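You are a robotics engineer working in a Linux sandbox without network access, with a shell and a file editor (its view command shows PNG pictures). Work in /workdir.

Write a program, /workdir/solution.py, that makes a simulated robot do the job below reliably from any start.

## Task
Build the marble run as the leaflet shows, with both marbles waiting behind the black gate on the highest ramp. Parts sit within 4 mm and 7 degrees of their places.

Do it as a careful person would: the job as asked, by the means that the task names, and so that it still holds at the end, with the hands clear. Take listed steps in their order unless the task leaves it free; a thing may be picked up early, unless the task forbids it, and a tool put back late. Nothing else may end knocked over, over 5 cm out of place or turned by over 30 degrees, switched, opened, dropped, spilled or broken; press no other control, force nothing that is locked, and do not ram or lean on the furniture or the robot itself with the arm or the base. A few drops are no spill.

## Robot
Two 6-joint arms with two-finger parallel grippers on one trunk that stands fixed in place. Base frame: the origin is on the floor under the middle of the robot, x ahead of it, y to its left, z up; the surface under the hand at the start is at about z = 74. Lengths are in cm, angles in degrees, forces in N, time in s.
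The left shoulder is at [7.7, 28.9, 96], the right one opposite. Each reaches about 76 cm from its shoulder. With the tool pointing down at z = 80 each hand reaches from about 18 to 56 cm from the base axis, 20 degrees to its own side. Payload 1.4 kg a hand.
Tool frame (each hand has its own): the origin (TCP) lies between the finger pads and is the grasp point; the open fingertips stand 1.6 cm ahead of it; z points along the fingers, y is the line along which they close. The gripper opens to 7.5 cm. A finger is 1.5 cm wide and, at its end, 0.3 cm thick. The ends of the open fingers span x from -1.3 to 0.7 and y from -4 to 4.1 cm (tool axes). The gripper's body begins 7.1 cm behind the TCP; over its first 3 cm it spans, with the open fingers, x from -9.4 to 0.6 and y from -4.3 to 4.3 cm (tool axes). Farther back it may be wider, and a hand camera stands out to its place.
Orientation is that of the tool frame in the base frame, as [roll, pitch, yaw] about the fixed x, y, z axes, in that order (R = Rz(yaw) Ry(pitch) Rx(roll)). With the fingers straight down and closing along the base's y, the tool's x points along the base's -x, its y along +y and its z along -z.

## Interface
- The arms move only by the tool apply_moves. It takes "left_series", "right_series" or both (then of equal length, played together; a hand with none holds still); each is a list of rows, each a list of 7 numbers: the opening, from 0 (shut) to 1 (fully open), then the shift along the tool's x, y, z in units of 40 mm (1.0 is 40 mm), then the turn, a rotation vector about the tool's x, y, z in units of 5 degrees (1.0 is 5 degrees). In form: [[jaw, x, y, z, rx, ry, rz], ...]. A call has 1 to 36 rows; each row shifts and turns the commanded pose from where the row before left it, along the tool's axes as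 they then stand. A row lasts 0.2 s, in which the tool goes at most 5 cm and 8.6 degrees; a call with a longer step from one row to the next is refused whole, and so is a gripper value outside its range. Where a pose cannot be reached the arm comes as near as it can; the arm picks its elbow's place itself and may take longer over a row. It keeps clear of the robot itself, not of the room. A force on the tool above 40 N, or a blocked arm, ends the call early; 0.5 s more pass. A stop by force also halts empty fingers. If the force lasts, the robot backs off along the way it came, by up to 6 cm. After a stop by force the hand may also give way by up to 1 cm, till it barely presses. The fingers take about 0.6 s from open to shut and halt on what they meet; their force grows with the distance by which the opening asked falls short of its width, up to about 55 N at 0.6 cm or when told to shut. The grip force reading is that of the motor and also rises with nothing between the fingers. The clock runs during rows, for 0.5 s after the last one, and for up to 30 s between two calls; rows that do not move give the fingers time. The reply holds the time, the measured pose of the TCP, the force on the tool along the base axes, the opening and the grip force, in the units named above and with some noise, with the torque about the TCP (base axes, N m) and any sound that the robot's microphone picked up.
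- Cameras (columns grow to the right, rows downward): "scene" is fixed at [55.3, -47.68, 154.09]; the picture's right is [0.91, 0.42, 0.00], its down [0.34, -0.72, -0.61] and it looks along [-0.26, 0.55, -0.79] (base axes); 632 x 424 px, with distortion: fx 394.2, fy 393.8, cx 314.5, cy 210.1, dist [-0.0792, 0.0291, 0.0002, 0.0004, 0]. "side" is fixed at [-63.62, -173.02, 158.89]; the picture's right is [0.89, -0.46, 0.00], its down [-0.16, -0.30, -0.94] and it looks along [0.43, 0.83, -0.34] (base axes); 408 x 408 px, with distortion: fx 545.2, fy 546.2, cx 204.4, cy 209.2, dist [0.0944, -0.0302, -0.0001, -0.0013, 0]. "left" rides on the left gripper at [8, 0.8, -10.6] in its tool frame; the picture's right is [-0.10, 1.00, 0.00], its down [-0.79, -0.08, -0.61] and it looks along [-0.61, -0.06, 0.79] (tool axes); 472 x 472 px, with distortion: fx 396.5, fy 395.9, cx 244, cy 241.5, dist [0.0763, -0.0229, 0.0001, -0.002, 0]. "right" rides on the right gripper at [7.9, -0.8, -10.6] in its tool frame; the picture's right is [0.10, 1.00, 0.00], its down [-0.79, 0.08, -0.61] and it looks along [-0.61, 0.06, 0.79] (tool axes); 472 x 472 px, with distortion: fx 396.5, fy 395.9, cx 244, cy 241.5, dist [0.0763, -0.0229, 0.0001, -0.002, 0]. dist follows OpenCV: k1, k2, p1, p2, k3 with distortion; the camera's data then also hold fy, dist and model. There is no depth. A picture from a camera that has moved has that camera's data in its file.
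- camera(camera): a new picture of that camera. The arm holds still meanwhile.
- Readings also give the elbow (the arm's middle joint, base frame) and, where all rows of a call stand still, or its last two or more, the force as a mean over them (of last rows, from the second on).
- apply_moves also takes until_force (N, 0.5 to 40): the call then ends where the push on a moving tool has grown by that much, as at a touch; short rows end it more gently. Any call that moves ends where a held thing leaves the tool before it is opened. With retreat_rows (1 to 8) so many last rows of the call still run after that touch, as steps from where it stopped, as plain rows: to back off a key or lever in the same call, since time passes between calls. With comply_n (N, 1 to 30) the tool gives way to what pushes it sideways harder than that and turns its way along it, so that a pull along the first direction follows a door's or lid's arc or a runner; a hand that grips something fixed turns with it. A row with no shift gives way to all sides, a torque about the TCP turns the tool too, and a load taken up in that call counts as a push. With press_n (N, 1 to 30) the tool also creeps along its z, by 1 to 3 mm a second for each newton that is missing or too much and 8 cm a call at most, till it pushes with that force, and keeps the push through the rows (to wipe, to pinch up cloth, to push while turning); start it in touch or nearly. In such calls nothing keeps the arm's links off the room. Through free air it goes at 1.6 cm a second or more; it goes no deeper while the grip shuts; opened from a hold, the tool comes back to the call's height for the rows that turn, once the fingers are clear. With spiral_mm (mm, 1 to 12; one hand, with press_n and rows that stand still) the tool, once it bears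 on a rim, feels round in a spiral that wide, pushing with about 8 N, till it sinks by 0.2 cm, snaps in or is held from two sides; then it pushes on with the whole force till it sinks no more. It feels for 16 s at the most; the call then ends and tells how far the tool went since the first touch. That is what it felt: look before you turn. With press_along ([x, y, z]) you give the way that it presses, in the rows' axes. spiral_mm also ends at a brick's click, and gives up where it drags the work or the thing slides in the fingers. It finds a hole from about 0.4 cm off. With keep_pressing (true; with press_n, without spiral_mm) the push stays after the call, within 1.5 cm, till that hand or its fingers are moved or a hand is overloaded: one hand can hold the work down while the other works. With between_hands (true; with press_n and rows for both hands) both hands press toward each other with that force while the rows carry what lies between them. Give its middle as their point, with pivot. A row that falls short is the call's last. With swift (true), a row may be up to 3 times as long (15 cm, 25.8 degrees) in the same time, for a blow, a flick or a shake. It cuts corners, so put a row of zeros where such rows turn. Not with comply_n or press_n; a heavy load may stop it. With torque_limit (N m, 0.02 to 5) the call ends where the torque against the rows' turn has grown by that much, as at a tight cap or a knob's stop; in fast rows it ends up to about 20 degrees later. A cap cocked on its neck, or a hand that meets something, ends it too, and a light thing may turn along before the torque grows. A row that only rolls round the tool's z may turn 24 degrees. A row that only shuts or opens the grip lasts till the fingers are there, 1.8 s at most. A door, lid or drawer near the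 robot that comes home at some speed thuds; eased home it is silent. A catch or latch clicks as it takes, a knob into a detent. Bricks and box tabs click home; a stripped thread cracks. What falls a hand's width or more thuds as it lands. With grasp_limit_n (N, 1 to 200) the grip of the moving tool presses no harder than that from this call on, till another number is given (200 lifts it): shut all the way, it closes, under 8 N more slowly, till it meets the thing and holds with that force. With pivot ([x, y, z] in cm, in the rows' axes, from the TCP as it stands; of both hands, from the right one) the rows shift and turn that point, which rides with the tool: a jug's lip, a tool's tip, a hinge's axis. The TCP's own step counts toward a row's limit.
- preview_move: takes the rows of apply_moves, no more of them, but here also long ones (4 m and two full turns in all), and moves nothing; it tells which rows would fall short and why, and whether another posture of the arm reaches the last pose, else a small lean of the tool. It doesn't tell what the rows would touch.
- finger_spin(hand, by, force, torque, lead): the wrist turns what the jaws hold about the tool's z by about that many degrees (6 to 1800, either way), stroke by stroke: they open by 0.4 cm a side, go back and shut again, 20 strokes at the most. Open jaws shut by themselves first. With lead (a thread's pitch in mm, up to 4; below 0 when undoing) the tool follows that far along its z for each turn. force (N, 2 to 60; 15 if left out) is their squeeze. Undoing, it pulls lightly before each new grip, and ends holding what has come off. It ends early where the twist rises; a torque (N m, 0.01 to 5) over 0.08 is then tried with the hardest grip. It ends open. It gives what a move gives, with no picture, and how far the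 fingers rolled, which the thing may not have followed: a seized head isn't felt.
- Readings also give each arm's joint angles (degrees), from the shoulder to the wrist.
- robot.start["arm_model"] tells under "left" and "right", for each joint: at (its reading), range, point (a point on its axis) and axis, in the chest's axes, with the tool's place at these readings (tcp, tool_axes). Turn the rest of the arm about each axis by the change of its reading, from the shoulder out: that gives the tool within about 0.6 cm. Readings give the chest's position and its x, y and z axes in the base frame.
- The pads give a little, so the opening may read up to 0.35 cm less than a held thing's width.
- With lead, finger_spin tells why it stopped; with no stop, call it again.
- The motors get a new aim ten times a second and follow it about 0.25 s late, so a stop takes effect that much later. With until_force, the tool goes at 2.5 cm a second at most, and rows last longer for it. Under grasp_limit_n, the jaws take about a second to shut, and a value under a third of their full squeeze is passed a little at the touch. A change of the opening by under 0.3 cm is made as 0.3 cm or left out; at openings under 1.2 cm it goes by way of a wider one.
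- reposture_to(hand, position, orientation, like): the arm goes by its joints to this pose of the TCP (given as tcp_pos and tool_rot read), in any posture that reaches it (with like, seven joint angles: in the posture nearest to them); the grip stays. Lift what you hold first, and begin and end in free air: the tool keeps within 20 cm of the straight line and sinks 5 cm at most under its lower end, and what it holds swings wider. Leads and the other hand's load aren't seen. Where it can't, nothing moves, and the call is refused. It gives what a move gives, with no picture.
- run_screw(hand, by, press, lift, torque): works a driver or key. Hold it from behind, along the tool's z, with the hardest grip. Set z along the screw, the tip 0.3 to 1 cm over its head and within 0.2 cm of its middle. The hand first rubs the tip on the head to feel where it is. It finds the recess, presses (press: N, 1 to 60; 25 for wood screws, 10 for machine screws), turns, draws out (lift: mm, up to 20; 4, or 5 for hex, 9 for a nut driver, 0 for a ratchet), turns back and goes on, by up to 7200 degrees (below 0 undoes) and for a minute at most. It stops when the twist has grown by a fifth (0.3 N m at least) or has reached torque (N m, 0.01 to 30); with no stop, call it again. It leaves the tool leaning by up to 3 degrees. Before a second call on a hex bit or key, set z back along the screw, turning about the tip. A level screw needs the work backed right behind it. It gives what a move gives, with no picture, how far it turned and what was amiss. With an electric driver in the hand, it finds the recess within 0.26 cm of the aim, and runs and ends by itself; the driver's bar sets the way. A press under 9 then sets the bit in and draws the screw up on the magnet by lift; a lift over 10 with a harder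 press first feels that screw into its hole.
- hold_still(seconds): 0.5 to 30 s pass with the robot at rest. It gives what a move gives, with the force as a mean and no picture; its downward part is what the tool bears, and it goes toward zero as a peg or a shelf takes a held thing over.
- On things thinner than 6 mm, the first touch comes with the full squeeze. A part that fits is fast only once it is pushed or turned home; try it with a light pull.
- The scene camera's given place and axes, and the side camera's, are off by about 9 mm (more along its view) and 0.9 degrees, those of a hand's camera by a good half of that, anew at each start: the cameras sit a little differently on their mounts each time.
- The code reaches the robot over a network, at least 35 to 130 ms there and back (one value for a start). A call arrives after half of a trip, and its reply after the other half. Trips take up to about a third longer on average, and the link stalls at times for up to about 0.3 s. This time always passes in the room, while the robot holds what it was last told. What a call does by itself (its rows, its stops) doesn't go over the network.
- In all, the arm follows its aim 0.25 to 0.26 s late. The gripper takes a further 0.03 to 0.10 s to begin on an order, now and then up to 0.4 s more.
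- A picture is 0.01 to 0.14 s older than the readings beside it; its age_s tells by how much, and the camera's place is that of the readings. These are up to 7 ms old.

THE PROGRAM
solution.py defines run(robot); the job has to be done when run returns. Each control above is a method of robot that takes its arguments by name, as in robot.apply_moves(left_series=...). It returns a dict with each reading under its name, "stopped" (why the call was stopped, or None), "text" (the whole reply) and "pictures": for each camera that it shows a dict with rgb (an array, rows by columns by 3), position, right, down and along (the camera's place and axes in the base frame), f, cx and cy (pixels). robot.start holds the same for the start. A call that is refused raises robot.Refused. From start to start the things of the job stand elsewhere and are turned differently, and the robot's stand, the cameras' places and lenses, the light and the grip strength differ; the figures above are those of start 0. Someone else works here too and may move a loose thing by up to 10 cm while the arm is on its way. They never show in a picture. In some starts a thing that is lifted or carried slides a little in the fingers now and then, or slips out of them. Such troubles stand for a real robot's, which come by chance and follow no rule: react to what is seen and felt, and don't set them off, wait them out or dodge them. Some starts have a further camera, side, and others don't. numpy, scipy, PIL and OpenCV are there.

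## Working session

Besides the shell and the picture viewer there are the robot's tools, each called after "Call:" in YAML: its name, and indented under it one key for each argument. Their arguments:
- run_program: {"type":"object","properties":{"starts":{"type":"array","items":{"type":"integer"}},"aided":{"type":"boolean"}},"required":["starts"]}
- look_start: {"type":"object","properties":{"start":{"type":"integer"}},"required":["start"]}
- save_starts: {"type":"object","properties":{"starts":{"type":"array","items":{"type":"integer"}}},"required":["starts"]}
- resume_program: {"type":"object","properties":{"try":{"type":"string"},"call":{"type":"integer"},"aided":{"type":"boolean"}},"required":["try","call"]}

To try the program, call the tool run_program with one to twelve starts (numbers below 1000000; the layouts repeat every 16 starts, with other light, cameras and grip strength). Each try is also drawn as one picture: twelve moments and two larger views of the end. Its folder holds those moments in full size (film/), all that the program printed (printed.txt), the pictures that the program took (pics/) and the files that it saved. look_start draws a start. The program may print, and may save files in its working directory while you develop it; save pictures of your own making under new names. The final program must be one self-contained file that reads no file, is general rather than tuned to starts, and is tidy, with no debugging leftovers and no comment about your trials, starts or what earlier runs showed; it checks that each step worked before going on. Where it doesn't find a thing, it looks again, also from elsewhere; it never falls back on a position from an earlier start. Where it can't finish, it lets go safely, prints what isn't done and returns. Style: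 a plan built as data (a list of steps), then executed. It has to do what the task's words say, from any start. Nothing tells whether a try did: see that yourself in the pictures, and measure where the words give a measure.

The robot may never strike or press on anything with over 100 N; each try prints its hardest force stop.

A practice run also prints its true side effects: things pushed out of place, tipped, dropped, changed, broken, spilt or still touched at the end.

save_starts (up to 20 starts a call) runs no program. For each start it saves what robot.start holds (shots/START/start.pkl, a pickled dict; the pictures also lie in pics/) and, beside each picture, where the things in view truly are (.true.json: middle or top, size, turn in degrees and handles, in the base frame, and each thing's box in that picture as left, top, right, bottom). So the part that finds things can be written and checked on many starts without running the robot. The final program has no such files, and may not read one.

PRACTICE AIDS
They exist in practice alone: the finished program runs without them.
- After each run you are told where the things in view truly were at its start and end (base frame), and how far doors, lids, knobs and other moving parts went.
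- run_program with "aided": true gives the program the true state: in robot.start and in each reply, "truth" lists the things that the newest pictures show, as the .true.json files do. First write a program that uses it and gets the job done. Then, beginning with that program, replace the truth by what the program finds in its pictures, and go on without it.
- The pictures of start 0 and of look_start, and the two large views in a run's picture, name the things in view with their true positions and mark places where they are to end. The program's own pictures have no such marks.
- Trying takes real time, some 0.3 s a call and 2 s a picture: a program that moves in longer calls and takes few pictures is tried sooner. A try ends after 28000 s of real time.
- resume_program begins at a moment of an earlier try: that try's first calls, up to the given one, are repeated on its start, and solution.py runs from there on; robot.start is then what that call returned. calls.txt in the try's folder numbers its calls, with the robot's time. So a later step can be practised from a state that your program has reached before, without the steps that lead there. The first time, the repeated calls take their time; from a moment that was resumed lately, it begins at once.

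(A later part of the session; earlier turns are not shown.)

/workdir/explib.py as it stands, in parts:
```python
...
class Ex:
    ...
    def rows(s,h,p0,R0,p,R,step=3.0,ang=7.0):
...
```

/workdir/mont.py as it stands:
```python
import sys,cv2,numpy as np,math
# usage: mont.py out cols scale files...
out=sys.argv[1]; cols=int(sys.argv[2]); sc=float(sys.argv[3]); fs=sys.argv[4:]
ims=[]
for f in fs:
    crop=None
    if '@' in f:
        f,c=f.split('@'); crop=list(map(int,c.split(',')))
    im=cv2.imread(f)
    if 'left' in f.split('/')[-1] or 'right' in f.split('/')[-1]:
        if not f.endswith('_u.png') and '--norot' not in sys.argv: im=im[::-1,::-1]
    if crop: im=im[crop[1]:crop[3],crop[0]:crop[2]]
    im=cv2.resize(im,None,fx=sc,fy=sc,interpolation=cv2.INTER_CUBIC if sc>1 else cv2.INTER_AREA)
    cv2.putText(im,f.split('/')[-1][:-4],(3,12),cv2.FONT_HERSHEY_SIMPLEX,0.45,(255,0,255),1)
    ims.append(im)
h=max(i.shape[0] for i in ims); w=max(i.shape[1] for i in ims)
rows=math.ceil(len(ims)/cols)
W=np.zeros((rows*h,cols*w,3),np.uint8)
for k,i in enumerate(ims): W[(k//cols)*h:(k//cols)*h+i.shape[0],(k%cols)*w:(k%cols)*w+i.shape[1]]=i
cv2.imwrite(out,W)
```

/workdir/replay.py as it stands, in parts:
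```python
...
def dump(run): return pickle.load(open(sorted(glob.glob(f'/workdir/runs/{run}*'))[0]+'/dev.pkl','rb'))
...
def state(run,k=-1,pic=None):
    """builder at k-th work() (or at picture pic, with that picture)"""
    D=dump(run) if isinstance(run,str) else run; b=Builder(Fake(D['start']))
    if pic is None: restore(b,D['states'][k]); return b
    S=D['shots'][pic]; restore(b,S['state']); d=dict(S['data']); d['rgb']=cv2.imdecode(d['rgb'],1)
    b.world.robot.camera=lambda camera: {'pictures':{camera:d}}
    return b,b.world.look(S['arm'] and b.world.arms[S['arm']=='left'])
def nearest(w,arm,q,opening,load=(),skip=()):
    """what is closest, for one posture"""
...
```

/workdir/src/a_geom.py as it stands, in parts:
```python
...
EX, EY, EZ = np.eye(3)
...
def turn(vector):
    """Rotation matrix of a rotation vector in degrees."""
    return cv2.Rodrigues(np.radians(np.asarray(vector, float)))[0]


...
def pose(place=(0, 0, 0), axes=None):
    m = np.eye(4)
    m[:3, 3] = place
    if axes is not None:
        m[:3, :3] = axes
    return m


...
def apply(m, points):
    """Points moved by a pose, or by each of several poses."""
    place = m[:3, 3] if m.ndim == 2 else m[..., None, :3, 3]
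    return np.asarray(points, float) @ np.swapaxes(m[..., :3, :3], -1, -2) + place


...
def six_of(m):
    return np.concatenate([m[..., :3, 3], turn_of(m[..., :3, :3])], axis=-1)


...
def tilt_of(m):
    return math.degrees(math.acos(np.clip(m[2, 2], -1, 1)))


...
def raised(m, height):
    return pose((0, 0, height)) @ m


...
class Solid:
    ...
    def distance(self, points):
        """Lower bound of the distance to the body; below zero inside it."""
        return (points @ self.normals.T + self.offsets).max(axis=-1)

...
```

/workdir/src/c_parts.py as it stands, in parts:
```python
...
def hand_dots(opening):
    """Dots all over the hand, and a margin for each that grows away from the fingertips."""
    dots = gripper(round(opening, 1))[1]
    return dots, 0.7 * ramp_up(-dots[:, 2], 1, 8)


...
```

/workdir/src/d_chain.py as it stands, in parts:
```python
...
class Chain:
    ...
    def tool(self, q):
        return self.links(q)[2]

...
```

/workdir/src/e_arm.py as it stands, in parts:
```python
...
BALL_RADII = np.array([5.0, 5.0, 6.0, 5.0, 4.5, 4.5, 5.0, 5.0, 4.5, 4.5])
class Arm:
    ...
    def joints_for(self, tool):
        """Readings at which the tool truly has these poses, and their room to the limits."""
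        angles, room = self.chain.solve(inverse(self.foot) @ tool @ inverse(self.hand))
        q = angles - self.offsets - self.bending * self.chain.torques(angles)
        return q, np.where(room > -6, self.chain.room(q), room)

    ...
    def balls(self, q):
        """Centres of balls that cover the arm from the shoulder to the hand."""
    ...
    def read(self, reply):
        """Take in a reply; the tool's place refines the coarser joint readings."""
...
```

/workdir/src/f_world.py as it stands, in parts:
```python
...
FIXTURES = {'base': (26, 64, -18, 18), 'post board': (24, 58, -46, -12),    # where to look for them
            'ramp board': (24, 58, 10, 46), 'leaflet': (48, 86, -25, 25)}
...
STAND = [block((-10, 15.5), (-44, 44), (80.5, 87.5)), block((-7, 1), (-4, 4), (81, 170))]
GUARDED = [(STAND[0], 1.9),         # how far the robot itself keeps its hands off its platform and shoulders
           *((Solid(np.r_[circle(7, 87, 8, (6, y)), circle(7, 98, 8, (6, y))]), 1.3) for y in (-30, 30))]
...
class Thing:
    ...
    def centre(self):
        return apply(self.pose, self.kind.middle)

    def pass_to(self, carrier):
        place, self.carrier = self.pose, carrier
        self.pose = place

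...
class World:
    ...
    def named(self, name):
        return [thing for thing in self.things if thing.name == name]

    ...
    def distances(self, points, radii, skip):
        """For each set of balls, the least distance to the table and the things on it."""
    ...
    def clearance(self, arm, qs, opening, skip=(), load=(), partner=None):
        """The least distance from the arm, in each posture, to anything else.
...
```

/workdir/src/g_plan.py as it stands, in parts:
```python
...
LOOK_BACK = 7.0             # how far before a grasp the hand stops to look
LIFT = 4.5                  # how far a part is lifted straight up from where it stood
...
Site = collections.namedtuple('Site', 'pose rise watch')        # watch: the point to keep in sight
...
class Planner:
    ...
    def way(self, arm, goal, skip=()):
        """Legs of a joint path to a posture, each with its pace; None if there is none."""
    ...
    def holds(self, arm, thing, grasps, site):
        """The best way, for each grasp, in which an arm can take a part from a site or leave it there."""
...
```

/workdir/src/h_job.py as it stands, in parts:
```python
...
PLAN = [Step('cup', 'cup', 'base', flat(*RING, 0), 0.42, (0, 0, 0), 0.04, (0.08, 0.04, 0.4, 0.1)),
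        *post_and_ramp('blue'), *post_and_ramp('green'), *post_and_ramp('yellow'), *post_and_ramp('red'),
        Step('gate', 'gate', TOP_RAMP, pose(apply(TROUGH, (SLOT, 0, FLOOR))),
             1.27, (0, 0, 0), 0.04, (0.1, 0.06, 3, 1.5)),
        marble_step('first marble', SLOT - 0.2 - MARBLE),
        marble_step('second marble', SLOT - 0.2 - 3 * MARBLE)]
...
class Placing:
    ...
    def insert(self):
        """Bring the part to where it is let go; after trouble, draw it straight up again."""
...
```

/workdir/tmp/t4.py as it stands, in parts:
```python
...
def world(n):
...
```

View /workdir/tmp/m.png

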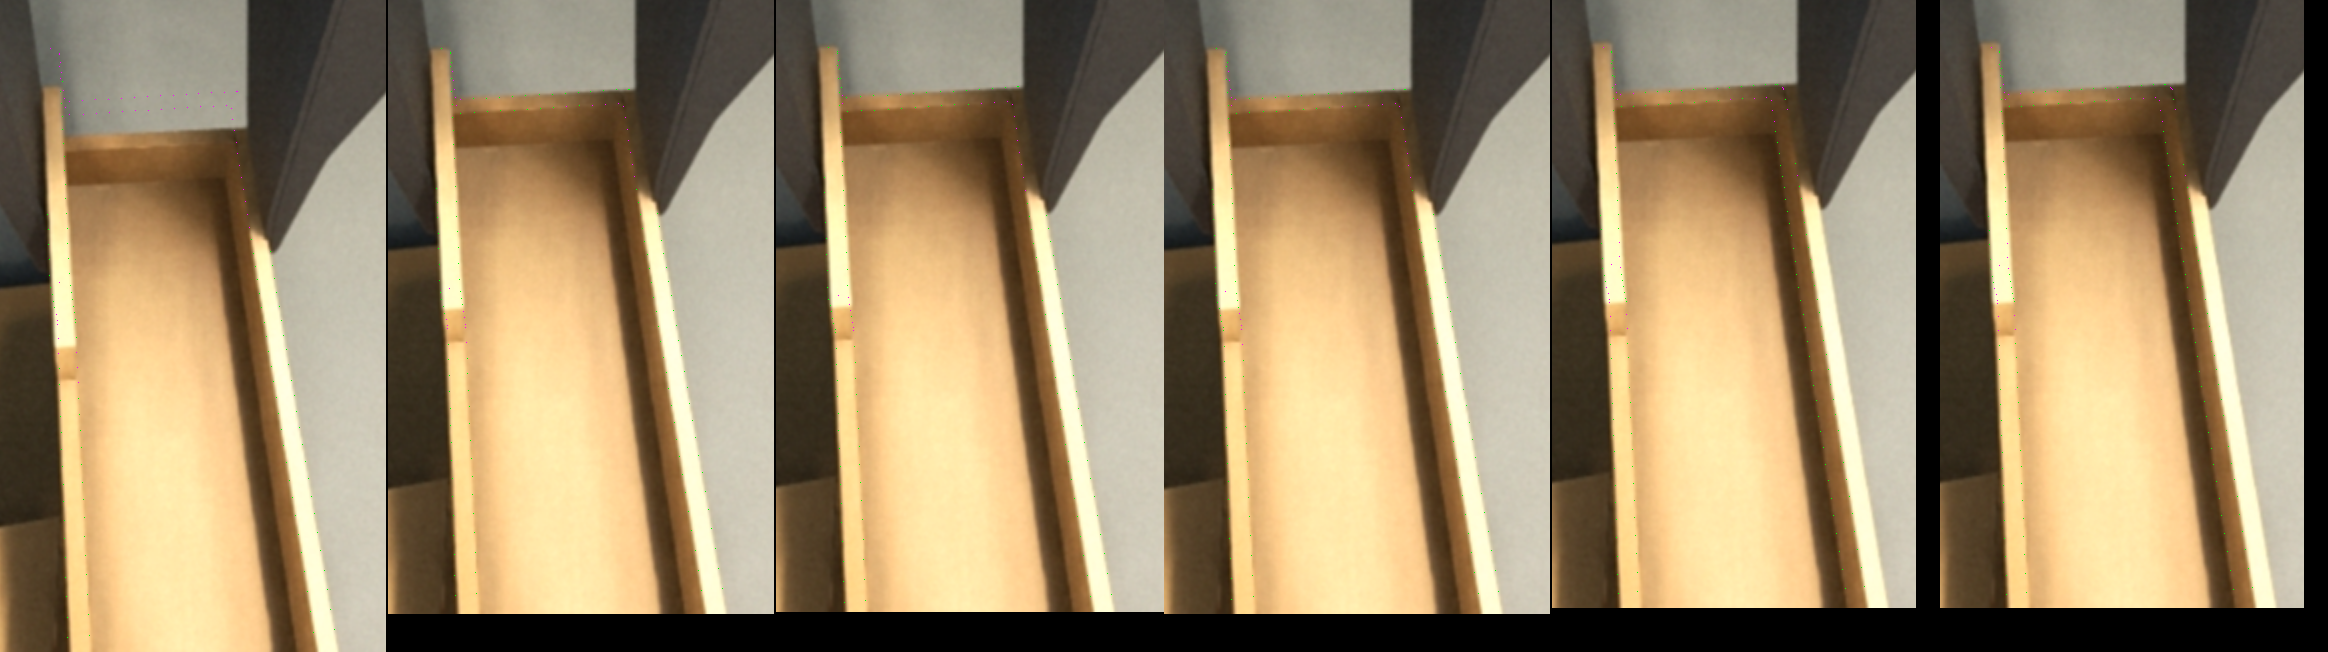

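```bash
cd /workdir && cat > tmp/r1.py <<'E'
import sys; sys.path.insert(0,'/workdir')
from replay import *
D=dump('026_start6')
b=state(D,k=next(i for i,s in enumerate(D['states']) if s['call']==281)); w=b.world; arm=w.arms[1]
path=np.linspace(arm.q,b.parks[arm],80)[:12]
print(w.clearance(arm,path,arm.opening,(),(),w.arms[0].q))
dots,radii=hand_dots(arm.opening); P=apply(arm.chain.tool(path),dots)
for s,g in GUARDED: print(s.distance(P).min(axis=1)-g)
print(arm.pose); print(nearest(w,arm,arm.q,arm.opening)); print([ (s.distance(arm.balls(arm.q))-BALL_RADII) for s in STAND])
print(b.planner.way(arm,b.parks[arm]) is None)
E
python3 tmp/r1.py; ./lg 026_start7 "WORK gate" | cut -c1-230 | grep -v "lined\|pressed" | head -60
```

```text
[-0.85 -0.66 -0.46 -0.26 -0.05  0.17  0.39  0.62  0.86  1.11  1.36  1.62]
[ 9.27  9.69 10.11 10.53 10.96 11.31 11.51 11.7  11.9  12.11 12.32 12.53]
[22.35 22.98 23.6  24.26 24.7  25.44 25.8  26.54 26.86 27.29 27.56 27.81]
[7.85 7.84 7.85 8.05 8.24 8.42 8.43 8.41 8.38 8.48 8.69 8.88]
[[  0.94  -0.21   0.26  20.19]
 [  0.2   -0.28  -0.94   1.57]
 [  0.27   0.94  -0.22 103.92]
 [  0.     0.     0.     1.  ]]
([(4.2, 'ramp hand'), (5.5, 'stand'), (6.0, 'base arm')], -0.8)
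[array([11.25, 16.98, 21.7 , 20.9 , 19.61, 17.81, 15.52, 13.88, 19.26, 13.29]), array([25.89, 30.87, 34.85, 30.35, 25.35, 19.86, 13.86,  7.3 ,  6.8 ,  7.44])]
False
[388c 137p 93s] WORK gate
[388c 137p 94s] route gate [32.91 -40.45 76.26] ['take right .7 [.3 . 4.1] [-.5 . -.9]', 'put right .8 [.3 . 4.1] [-.5 . -.9]']
[391c 138p 94s] loose gate [32.63 -40.58 76.95] .59/42 [.05 -.08 . -.11 .09 -.05]
[393c 139p 94s] loose gate [32.65 -40.47 77.] .70/40 [.04 -.03 . .74 .24 -.17]
[395c 139p 94s] grip right 0 2.96
[396c 139p 94s] grip right 6.0 5.96
[397c 139p 94s] TROUBLE the gate was not gripped as meant
[397c 139p 94s] WORK gate
[397c 139p 95s] route gate [32.65 -40.47 77.] ['take right 1.0 [. . 4.1] [-.2 . -1.]', 'put right 1.2 [. . 4.1] [-.2 . -1.]']
[399c 140p 95s] loose gate [32.61 -40.53 76.95] .54/93 [.1 -.02 . .73 -1.82 .04]
[401c 141p 95s] loose gate [32.58 -40.49 76.95] .53/82 [.06 -.02 -.01 .6 -.02 .14]
[403c 141p 95s] grip right 0 2.29
[405c 142p 96s] held by right .91/62 [-. -.02 .04 .03 .06 -.05]
[405c 142p 96s] WORK gate
[405c 142p 96s] route gate [32.6 -40.43 81.21] ['put right 1.3 [. . 4.2] [-.2 . -1.]']
[432c 153p 100s] grip right 6.0 5.99
[434c 154p 101s] CHECK gate right .67/1419/0.4 .52/80/0.7 .55/90/0.7 [.02 .03 .01 -.04 2.05 -.09] TRUE [-1.87 5.94 16.8] yaw 0 tilt 4 err [.08 -. -.1]
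[434c 154p 101s] WORK first marble
[434c 154p 102s] route marble [26.72 -40.18 75.86] None
[434c 154p 103s] route marble [23.19 -33.4 75.97] ['take right 2.0 [-.2 . .9] [. . -1.]', 'put right 2.1 [-.2 . .9] [. . -1.]']
[437c 155p 103s] loose marble [23.4 -33.26 76.3] .78/51 [.13 .25 -.2 . . .02]
[439c 156p 103s] loose marble [23.49 -33.15 76.16] .81/48 [.04 .07 -.12 -. . .01]
[441c 156p 103s] grip right 0 2.37
[443c 157p 103s] held by right .95/34 [.06 .01 -.22 -. -.03 -.]
[443c 157p 103s] WORK first marble
[443c 157p 104s] route marble [23.5 -33.13 80.88] ['put right 2.1 [-.1 -. .7] [. -. -1.]']
[451c 160p 105s] grip right 4.1 4.07
[453c 161p 105s] CHECK first marble right .65/591/0.2 .64/33/0.6 .64/33/0.6 [.03 .19 -.05 . -. -.] TRUE [-.36 5.71 16.4] yaw -94 tilt 148 err [.12 .16 -.05]
[453c 161p 105s] WORK second marble
[453c 161p 106s] route marble [26.93 -40.2 76.54] None
[453c 161p 106s] forget marble [26.93 -40.2 76.54]
[453c 161p 106s] TROUBLE no way to bring a marble to its place
[453c 161p 106s] WORK second marble
[455c 162p 108s] route marble [26.78 -40.27 76.08] None
[455c 162p 108s] forget marble [26.78 -40.27 76.08]
[455c 162p 108s] TROUBLE no way to bring a marble to its place
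[455c 162p 108s] WORK second marble
[457c 163p 109s] route marble [26.77 -40.27 76.07] None
[457c 163p 109s] forget marble [26.77 -40.27 76.07]
[457c 163p 109s] TROUBLE no way to bring a marble to its place
[457c 163p 109s] WORK second marble
[459c 164p 110s] route marble [26.78 -40.23 76.07] None
[459c 164p 110s] forget marble [26.78 -40.23 76.07]
[459c 164p 110s] TROUBLE no way to bring a marble to its place
[459c 164p 110s] WORK second marble
[461c 165p 112s] route marble [26.77 -40.24 76.07] None
[461c 165p 112s] forget marble [26.77 -40.24 76.07]
[461c 165p 112s] TROUBLE no way to bring a marble to its place
[461c 165p 112s] WORK second marble
[463c 166p 113s] route marble [26.78 -40.23 76.08] None
[463c 166p 113s] forget marble [26.78 -40.23 76.08]
[463c 166p 113s] TROUBLE no way to bring a marble to its place
[463c 166p 113s] WORK second marble
[465c 167p 114s] route marble [26.8 -40.24 76.07] None
[465c 167p 114s] forget marble [26.8 -40.24 76.07]
[465c 167p 114s] TROUBLE no way to bring a marble to its place
[465c 167p 114s] WORK second marble
[467c 168p 116s] route marble [26.8 -40.23 76.07] None
[467c 168p 116s] forget marble [26.8 -40.23 76.07]
[467c 168p 116s] TROUBLE no way to bring a marble to its place
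```

```bash
cd /workdir && cat >> replay.py <<'E'
def why(b,arm,thing,site,top=4):
    w=b.world; place,rise,watch=site; rows=[]
    for away in (withdrawn,raised):
      for i,g in enumerate(thing.kind.grasps):
        tools=place@np.array([s@g.tool for s in thing.kind.same])
        qs,room=arm.joints_for(np.stack([tools,away(tools,3),away(tools,LOOK_BACK),raised(tools,rise/2),raised(tools,rise)],axis=1))
        for k in range(len(tools)):
            if room[k].min()>-3:
                gaps=w.clearance(arm,qs[k],g.opening,[thing])
                rows.append((min(gaps.min()-0.2,(room[k].min()-2.5)/3),away.__name__,i,g.width,tools[k][:3,2].round(2),room[k].round(1),gaps.round(1),qs[k][gaps.argmin()],g.opening))
    rows.sort(key=lambda r:-r[0])
    for r in rows[:top]: print('    ',arm.name,*r[1:-2],nearest(w,arm,r[-2],r[-1],skip=[thing])[0][:2])
def site_of(b,step):
    seat=b.seat(step); return Site(seat, step.depth + 3, apply(seat, step.foot) + (step.depth + 0.3) * EZ)
def at_call(D,call): return state(D,k=max(i for i,s in enumerate(D['states']) if s['call']==call))
E
cat > tmp/r1.py <<'E'
import sys; sys.path.insert(0,'/workdir')
from replay import *
D=dump('026_start7')
b=state(D,k=next(i for i,s in enumerate(D['states']) if s['call']==453)); w=b.world
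t=[t for t in w.named('marble') if not t.carrier][0]; print(t.centre,t.doubt,[(x.name,x.centre,x.doubt) for x in w.things if x.name in FIXTURES])
for arm in w.arms[:1]:
    print('take'); why(b,arm,t,Site(t.pose,LIFT,t.centre)); print('put'); why(b,arm,t,site_of(b,PLAN[-1]))
E
python3 tmp/r1.py
```

```text
[ 26.93 -40.2   76.54] 0.3 [('base', array([38.18, -8.09, 75.32]), 0.3), ('leaflet', array([ 70.43, -11.05,  87.26]), 1.2), ('post board', array([ 34.09, -35.54,  75.82]), 0.5), ('ramp board', array([28.89, 18.79, 75.43]), 0.5)]
take
     right withdrawn 0 2.5 [ 0.   -0.05 -1.  ] [35.1 37.1 41.1 36.6 38.7] [0.1 1.5 4.3 1.5 1.8] [(0.1, 'post board hand'), (1.8, 'base hand')]
     right raised 0 2.5 [ 0.   -0.05 -1.  ] [35.1 37.3 41.4 36.6 38.7] [0.1 1.5 4.3 1.5 1.8] [(0.1, 'post board hand'), (1.8, 'base hand')]
     right withdrawn 0 2.5 [ 0.   -0.05 -1.  ] [37.3 39.2 43.1 38.8 40.8] [0.1 0.3 4.3 0.3 1.8] [(0.1, 'post board hand'), (0.9, 'stand')]
     right raised 0 2.5 [ 0.   -0.05 -1.  ] [37.3 39.4 43.5 38.8 40.8] [0.1 0.4 4.3 0.3 1.8] [(0.1, 'post board hand'), (0.9, 'stand')]
put
     right withdrawn 0 2.5 [ 0.53  0.68 -0.5 ] [48.5 48.  46.7 47.4 46.2] [0.4 1.9 4.3 1.4 1.9] [(0.4, 'marble hand'), (0.6, 'ramp hand')]
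     right raised 0 2.5 [ 0.53  0.68 -0.5 ] [48.5 46.2 42.6 47.4 46.2] [0.4 1.9 5.2 1.4 1.9] [(0.4, 'marble hand'), (0.6, 'ramp hand')]
     right withdrawn 0 2.5 [ 0.69  0.52 -0.5 ] [47.9 48.6 48.2 48.6 47.4] [0.4 1.8 4.3 1.6 2.3] [(0.4, 'ramp hand'), (0.5, 'gate hand')]
     right raised 0 2.5 [ 0.69  0.52 -0.5 ] [47.9 47.4 43.8 48.6 47.4] [0.4 2.3 5.2 1.6 2.3] [(0.4, 'ramp hand'), (0.5, 'gate hand')]
```

```bash
cd /workdir && grep -n "board" runs/026_start7/log.txt | cut -c1-150 | head -30; python3 - <<'E'
import sys; sys.path.insert(0,'/workdir')
from replay import *
D=dump('026_start7'); last=None
for n,S in D['shots'].items():
    for t in S['things']:
        if t[0]=='post board':
            if last is None or np.abs(t[1]-last).max()>0.01: print(n,t[1][:3,3],six_of(t[1])[3:].round(1), round(tilt_of(t[1]),1))
            last=t[1]
E
python3 view.py 026_start7 4 0.8 138:0 139:0 140:0 141:0 155:0 156:0 162 163
```

```text
36:[43c 16p 41s]   . board 0.54/646 [-0.01  0.07  0.05  0.23  0.61  0.04]
38:[45c 17p 42s]   . board 0.55/499 [0.06 0.05 0.04 0.22 0.04 0.34]
64:[72c 26p 46s]   . board 0.56/712 [-0.    0.36 -0.09 -0.74 -0.4  -1.33]
66:[74c 27p 46s]   . board 0.66/555 [-0.04 -0.11  0.08 -0.17 -0.14 -0.25]
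89:[100c 35p 51s]   . board 0.73/880 [ 0.26  0.11  0.34 -0.12  0.5  -0.  ]
91:[102c 36p 51s]   . board 0.80/728 [-0.01 -0.06 -0.02  0.08 -0.01 -0.  ]
120:[132c 44p 58s]   . board 0.46/694 [-0.2  -0.39 -0.23 -0.04  0.09  0.82]
122:[134c 45p 58s]   . board 0.62/656 [ 0.04  0.03  0.03  0.12 -0.11 -0.12]
186:[205c 73p 66s]   . board 0.65/476 [-0.08 -0.07 -0.3   0.04 -0.43  0.81]
188:[207c 74p 67s]   . board 0.62/475 [-0.04 -0.07  0.02 -0.12  0.13 -0.07]
212:[234c 84p 71s]   . board 0.66/397 [-0.08 -0.12 -0.04 -0.18 -0.03 -0.02]
214:[236c 85p 72s]   . board 0.71/347 [-0.05  0.01  0.08 -0.07  0.13  0.07]
243:[265c 93p 76s]   . board 0.70/624 [ 0.09  0.26 -0.17  0.58 -0.59 -0.5 ]
245:[267c 94p 76s]   . board 0.74/589 [-0.02 -0.03  0.01  0.02 -0.13 -0.03]
275:[300c 106p 82s]   . board 0.90/264 [ 0.54  0.19 -0.51  0.39 -1.28 -0.19]
277:[302c 107p 82s]   . board 0.86/209 [-0.04 -0.01  0.13  0.04 -0.03  0.36]
325:[354c 126p 89s]   . board 0.80/175 [-0.02  0.5   0.31 -1.02  0.17 -0.02]
331:[360c 127p 89s]   . board 0.79/185 [-0.04 -0.19  0.05  0.2   0.06  0.06]
363:[391c 138p 94s]   . board 0.62/294 [-0.15 -0.07  0.58 -0.18  0.81 -0.01]
365:[393c 139p 94s]   . board 0.67/177 [ 0.02  0.04 -0.03 -0.9  -0.17  0.06]
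373:[399c 140p 95s]   . board 0.59/399 [-0.09 -0.05 -0.    0.6   0.05 -0.17]
375:[401c 141p 95s]   . board 0.56/314 [ 0.02  0.03  0.01  0.03 -0.06 -0.06]
408:[437c 155p 103s]   . board 0.54/188 [ 0.09 -0.05  0.53 -1.9   0.31  0.4 ]
410:[439c 156p 103s]   . board 0.68/157 [ 0.05  0.06  0.   -0.25 -0.06  0.13]
2 [ 34.12 -34.57  74.91] [  0.   -0.  -76.6] 0.0
7 [ 34.03 -35.21  74.89] [ -0.   -0.  -76.7] 0.0
8 [ 33.91 -35.58  74.91] [ -0.4   0.  -76.4] 0.4
17 [ 33.9  -35.5   74.96] [ -0.6   0.7 -76.4] 0.9
18 [ 33.96 -35.45  75.  ] [ -0.5   0.9 -76. ] 0.9
27 [ 33.96 -35.1   74.92] [ -0.8   0.1 -77.4] 0.8
28 [ 33.92 -35.21  75.  ] [ -0.9  -0.2 -77.6] 0.8
45 [ 33.72 -35.6   74.76] [ -1.   -0.1 -76.8] 0.9
46 [ 33.76 -35.57  74.8 ] [ -0.8  -0.1 -76.9] 0.8
85 [ 33.68 -35.69  74.76] [ -0.9  -0.3 -77. ] 0.9
86 [ 33.63 -35.68  74.84] [ -1.1  -0.2 -76.9] 1.0
107 [ 34.18 -35.49  74.33] [  0.1  -1.  -77.1] 1.0
108 [ 34.14 -35.5   74.46] [  0.2  -1.  -76.7] 1.0
139 [ 33.99 -35.57  75.04] [ -0.5  -0.5 -76.7] 0.7
140 [ 34.01 -35.54  75.02] [ -1.2  -1.2 -76.7] 1.6
141 [ 33.92 -35.59  75.01] [ -0.7  -0.8 -76.8] 1.0
142 [ 33.94 -35.56  75.03] [ -0.6  -0.8 -76.9] 0.9
156 [ 34.04 -35.62  75.56] [ -2.4  -1.8 -76.5] 2.8
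157 [ 34.09 -35.55  75.57] [ -2.6  -2.  -76.3] 3.1
138; right; marbl+marbl+post +gate 0.62/294
139; right; marbl+marbl+post +gate 0.67/177
140; right; marbl+marbl+post +gate 0.59/399
141; right; marbl+marbl+post +gate 0.56/314
155; right; marbl+marbl+post  0.54/188
156; right; marbl+marbl+post  0.68/157
162; right
163; right
```

View /workdir/tmp/m.png

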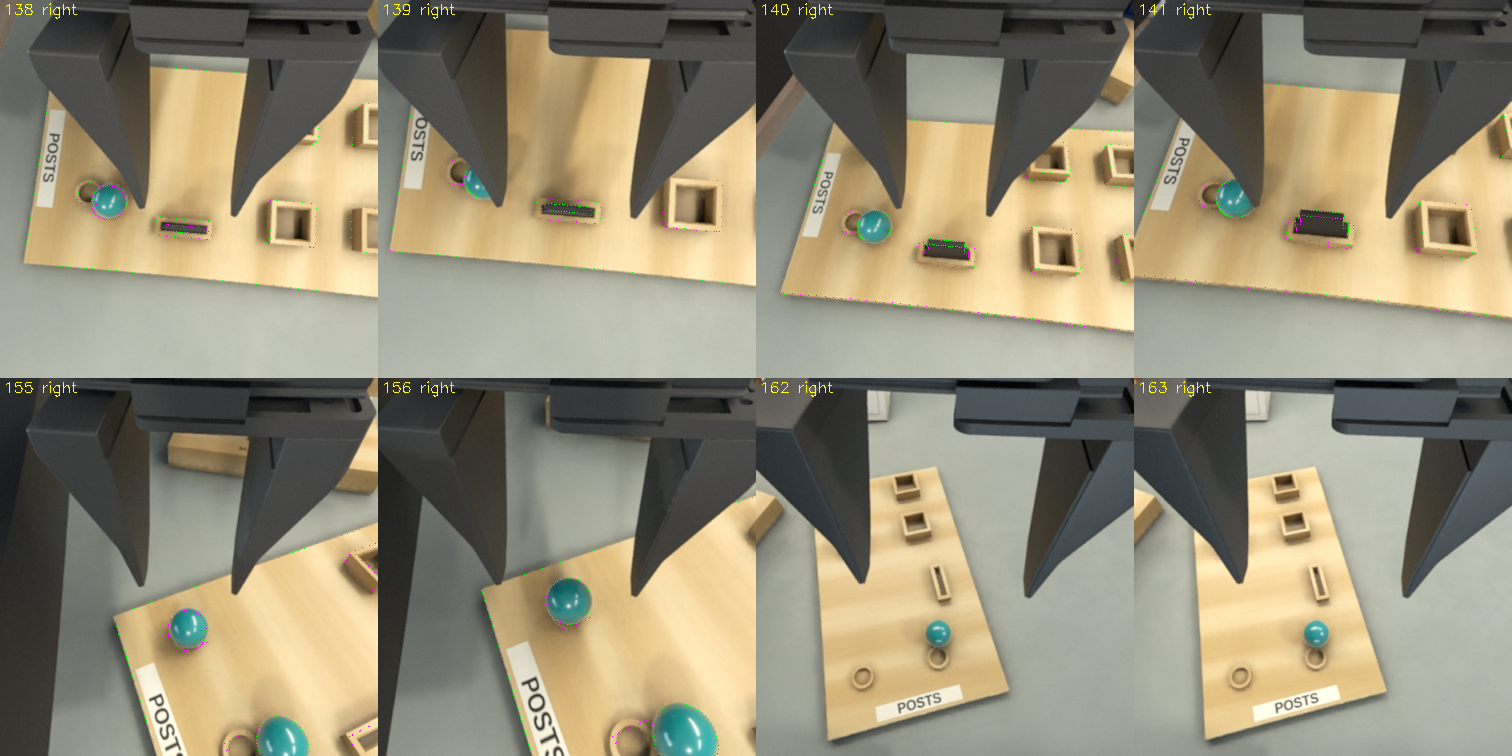

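```bash
cd /workdir && python3 view.py 026_start4 4 2 146:-1@150,180,330,330 154:1@150,180,330,330 155:0@150,180,330,330 156:1@150,180,330,330 146:none@150,180,330,330 154:none@150,180,330,330 155:none@150,180,330,330 156:none@150,180,330,330; python3 - <<'E'
import sys; sys.path.insert(0,'/workdir')
from replay import *
D=dump('026_start4')
for n in (146,154,155,156): print(n,[('%.2f'%f['match'],f['count'],f['x'][[0,2]]) for f in D['shots'][n]['fits'] if f['names']==['marble']][:5])
E
```

```text
146; right; marbl 0.48/37
154; right; marbl 0.42/37
155; right; marbl 0.03/36
156; right; marbl 0.72/36
146; right
154; right
155; right
156; right
146 [('0.35', 35, array([-0., -0.])), ('0.55', 36, array([ 0.24, -0.4 ])), ('0.48', 37, array([ 0.28, -0.46]))]
154 [('0.25', 35, array([0., 0.])), ('0.42', 37, array([ 0.17, -0.33])), ('0.34', 37, array([ 0.21, -0.38]))]
155 [('0.03', 36, array([-0.,  0.])), ('0.03', 36, array([ 0.03, -0.05])), ('0.03', 36, array([ 0.04, -0.06])), ('0.06', 38, array([-0.01, -0.24])), ('0.06', 37, array([-0.02, -0.21]))]
156 [('0.73', 36, array([-0.,  0.])), ('0.72', 36, array([-0.,  0.])), ('0.72', 36, array([-0.01,  0.  ]))]
```

View /workdir/tmp/m.png

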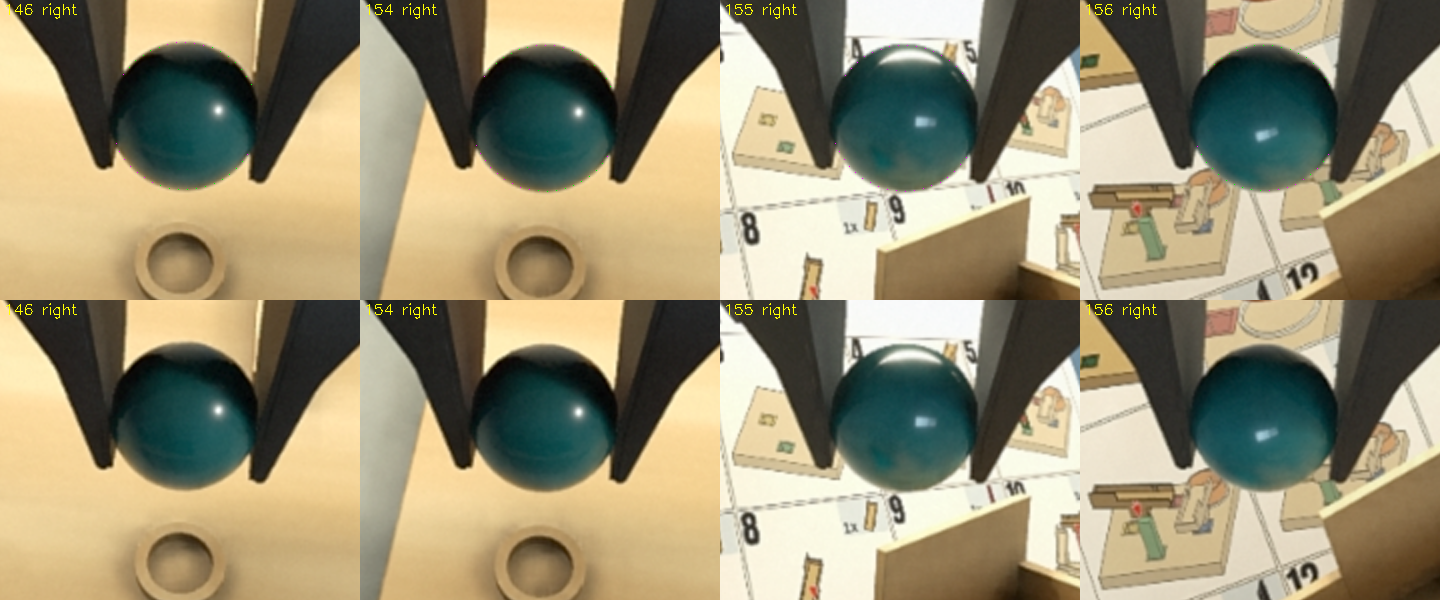

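```bash
cd /workdir && python3 view.py 026_start4 4 0.8 168 169 171 176
```

```text
168; right; gate 0.46/87
169; left; gate 0.66/61
171; left; gate 0.64/60
176; left; gate 0.58/61
```

View /workdir/tmp/m.png

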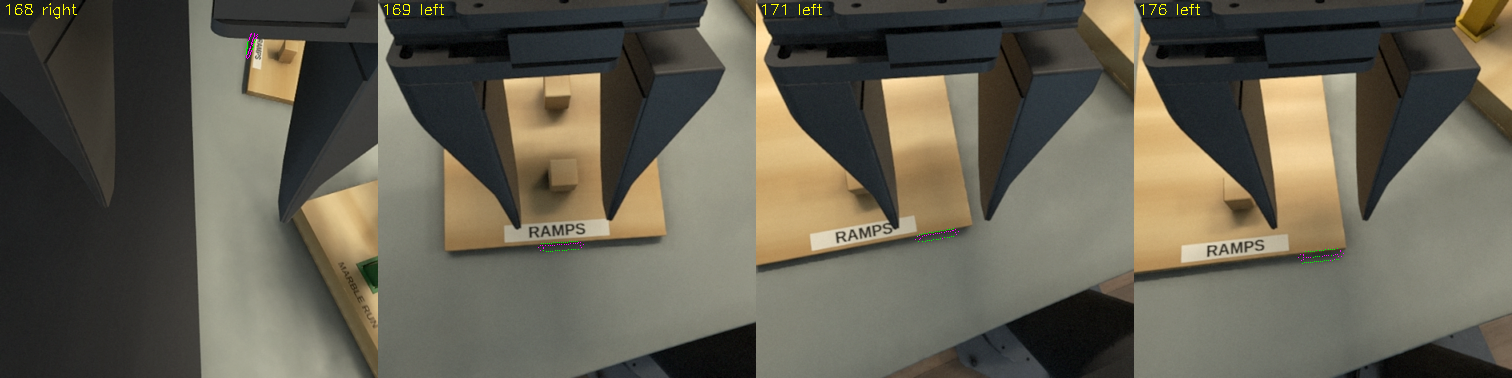

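```bash
cd /workdir && cat > tmp/r1.py <<'E'
import sys; sys.path.insert(0,'/workdir')
from replay import why, nearest
exec(open('/workdir/tmp/t4.py').read().split("if __name__")[0])
import replay
for k in ('withdrawn','raised'): setattr(replay,k,globals()[k])
b=world(12); w=b.world; t=min(w.named('marble'),key=lambda t:t.centre[0])
for arm in w.arms: why(b,arm,t,Site(t.pose,LIFT,t.centre),3)
b=world(14); w=b.world; t=max(w.named('ramp'),key=lambda t:t.centre[0]); print(t.pose, [ (round(tilt_of(r)),r[2,3].round(2)) for r in t.kind.rests])
why(b,w.arms[1],t,Site(t.pose,LIFT,t.centre),6)
print({i:round(h.cost,1) for i,h in b.planner.holds(w.arms[1],t,t.kind.grasps,Site(t.pose,LIFT,t.centre)).items()})
E
python3 tmp/r1.py; ls shots/12/pics shots/14/pics
```

```text
     right withdrawn 0 2.5 [-0.5  -0.03 -0.87] [43.2 36.6 27.7 39.  34.6] [-1.2 -0.   0.5 -0.2 -1. ] [(-0.5, 'stand'), (-0.3, 'base hand')]
     right raised 0 2.5 [-0.5  -0.03 -0.87] [43.2 37.5 29.4 39.  34.6] [-1.2 -0.5 -1.3 -0.2 -1. ] [(0.1, 'stand'), (5.2, 'post board hand')]
     right withdrawn 0 2.5 [-0.49  0.1  -0.87] [46.8 42.2 32.7 44.7 39.9] [-1.4 -0.3  0.2 -0.6 -1.3] [(-0.7, 'stand'), (-0.3, 'base hand')]
     left withdrawn 0 2.5 [-0.5  -0.03 -0.87] [13.3 11.9  6.  13.3 12.8] [-1.2 -0.   0.5 -0.2 -1. ] [(-0.5, 'stand'), (-0.3, 'base hand')]
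     left raised 0 2.5 [-0.5  -0.03 -0.87] [13.3 13.1  9.8 13.3 12.8] [-1.2 -0.5 -1.3 -0.2 -1. ] [(0.1, 'stand'), (5.2, 'post board hand')]
     left withdrawn 0 2.5 [-0.47 -0.16 -0.87] [23.7 23.1 21.5 23.6 23.3] [-1.7 -0.4 -0.1 -0.7 -1.4] [(-1.0, 'stand'), (-0.3, 'base hand')]
[[-0.52 -0.75  0.4  64.7 ]
 [-0.84  0.53 -0.11 40.04]
 [-0.13 -0.39 -0.91 78.39]
 [ 0.    0.    0.    1.  ]] [(0, np.float64(0.0)), (32, np.float64(0.77)), (90, np.float64(1.9)), (90, np.float64(1.9)), (90, np.float64(5.7)), (156, np.float64(4.42))]
     left raised 359 2.92 [ 0.58 -0.24 -0.78] [16.7 15.8 13.6 16.1 15.1] [0.3 0.3 0.3 0.3 0.3] [(1.4, 'ramp hand'), (2.0, 'base hand')]
     left withdrawn 344 3.8 [ 0.4  -0.11 -0.91] [10.7 13.  14.9  9.9  8.8] [-0.1  1.9  1.2  2.2  2.4] [(-0.1, 'base hand'), (-0.1, 'blue post hand')]
     left raised 344 3.8 [ 0.4  -0.11 -0.91] [10.7  9.6  6.8  9.9  8.8] [-0.1  2.4  2.4  2.2  2.4] [(-0.1, 'base hand'), (-0.1, 'blue post hand')]
     left withdrawn 359 2.92 [ 0.58 -0.24 -0.78] [16.7 18.4 19.8 16.1 15.1] [ 0.3  0.1 -0.2  0.3  0.3] [(3.0, 'ramp hand'), (5.0, 'ramp hand')]
     left withdrawn 343 3.8 [ 0.55  0.19 -0.81] [25.9 28.1 30.5 25.5 25. ] [-0.2  1.8  2.8  1.9  3.4] [(-0.2, 'base hand'), (-0.2, 'blue post hand')]
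     left raised 343 3.8 [ 0.55  0.19 -0.81] [25.9 25.4 24.1 25.5 25. ] [-0.2  2.5  4.1  1.9  3.4] [(-0.2, 'base hand'), (-0.2, 'blue post hand')]
{}
shots/12/pics:
000_left.json
000_left.png
000_left.true.json
000_right.json
000_right.png
000_right.true.json
000_scene.json
000_scene.png
000_scene.true.json
000_side.json
000_side.png
000_side.true.json

shots/14/pics:
000_left.json
000_left.png
000_left.true.json
000_right.json
000_right.png
000_right.true.json
000_scene.json
000_scene.png
000_scene.true.json
000_side.json
000_side.png
000_side.true.json
```

```bash
cd /workdir && cat > tmp/r1.py <<'E'
import sys; sys.path.insert(0,'/workdir')
exec(open('/workdir/tmp/t4.py').read().split("if __name__")[0])
b=world(12); w=b.world; t=min(w.named('marble'),key=lambda t:t.centre[0]); arm=w.arms[0]
def search(opening,depth):
    R=np.array([turn(EZ*s)@turn(EY*(180-l))@turn(EZ*r) for l in range(15,66,5) for s in range(100,261,10) for r in range(0,360,10)])
    T=np.tile(np.eye(4),(len(R),1,1)); T[:,:3,:3]=R; T[:,:3,3]=t.centre; T=T@pose((0.0,0,-depth))
    qs,room=arm.joints_for(T); T,qs=T[room>3],qs[room>3]
    dots,radii=hand_dots(opening); out=[]
    for k in range(0,len(T),300):
        P=apply(T[k:k+300],dots)
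        out.append(np.c_[STAND[0].distance(P).min(axis=1),w.distances(P,0.5*radii,[t]),w.distances(arm.balls(qs[k:k+300]),BALL_RADII-1,[t])])
    out=np.concatenate(out); s=np.min([(out[:,0]-1.3),out[:,1]*2,out[:,2]],axis=0)
    for k in np.argsort(-s)[:4]: print(opening,depth,out[k],'z',T[k,:3,2],'y',T[k,:3,1],'x',T[k,:3,0])
for a in ((4.1,0.9),(3.5,1.1)): search(*a)
print('built')
for step in PLAN[:-1]:
    th=[x for x in w.named(step.part) if x not in b.built.values() and x is not t][0]
    th.pose=b.built[step.on].pose@step.seat; th.pass_to(b.built['base']); b.built[step.label]=th
for a in ((4.1,0.9),(3.5,1.1)): search(*a)
E
python3 tmp/r1.py; python3 mont.py tmp/m.png 2 1 shots/12/pics/000_scene.png shots/28/pics/000_scene.png
```

```text
4.1 0.9 [ 1.03 -0.09  2.38] z [-0.5   0.29 -0.82] y [ 0.71  0.67 -0.2 ] x [-0.5   0.68  0.54]
4.1 0.9 [ 0.75 -0.19  3.37] z [-0.47  0.17 -0.87] y [ 0.7   0.67 -0.25] x [-0.53  0.73  0.43]
4.1 0.9 [ 1.12 -0.28  2.73] z [-0.54  0.2  -0.82] y [ 0.68  0.67 -0.29] x [-0.5   0.71  0.5 ]
4.1 0.9 [ 0.74 -0.28  2.67] z [-0.5   0.29 -0.82] y [ 0.79  0.55 -0.29] x [-0.36  0.79  0.5 ]
3.5 1.1 [ 1.43 -0.03  2.63] z [-0.54  0.2  -0.82] y [ 0.68  0.67 -0.29] x [-0.5   0.71  0.5 ]
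3.5 1.1 [1.15 0.13 2.27] z [-0.5   0.29 -0.82] y [ 0.71  0.67 -0.2 ] x [-0.5   0.68  0.54]
3.5 1.1 [ 1.04 -0.09  3.84] z [-0.49  0.09 -0.87] y [ 0.68  0.66 -0.32] x [-0.54  0.75  0.38]
3.5 1.1 [ 1.01 -0.15  3.84] z [-0.49  0.09 -0.87] y [ 0.76  0.52 -0.38] x [-0.42  0.85  0.32]
built
4.1 0.9 [ 1.03 -0.09  0.81] z [-0.5   0.29 -0.82] y [ 0.71  0.67 -0.2 ] x [-0.5   0.68  0.54]
4.1 0.9 [ 0.74 -0.28  1.17] z [-0.5   0.29 -0.82] y [ 0.79  0.55 -0.29] x [-0.36  0.79  0.5 ]
4.1 0.9 [ 1.16 -0.31  0.47] z [-0.56  0.32 -0.77] y [ 0.7   0.68 -0.22] x [-0.45  0.66  0.6 ]
4.1 0.9 [ 0.64 -0.02  0.07] z [-0.43  0.25 -0.87] y [ 0.73  0.67 -0.17] x [-0.53  0.7   0.47]
3.5 1.1 [1.15 0.13 0.89] z [-0.5   0.29 -0.82] y [ 0.71  0.67 -0.2 ] x [-0.5   0.68  0.54]
3.5 1.1 [ 0.99 -0.03  1.26] z [-0.5   0.29 -0.82] y [ 0.79  0.55 -0.29] x [-0.36  0.79  0.5 ]
3.5 1.1 [ 1.48 -0.16  0.61] z [-0.56  0.32 -0.77] y [ 0.7   0.68 -0.22] x [-0.45  0.66  0.6 ]
3.5 1.1 [ 1.26 -0.17 -0.22] z [-0.54  0.2  -0.82] y [ 0.76  0.54 -0.37] x [-0.37  0.82  0.44]
```

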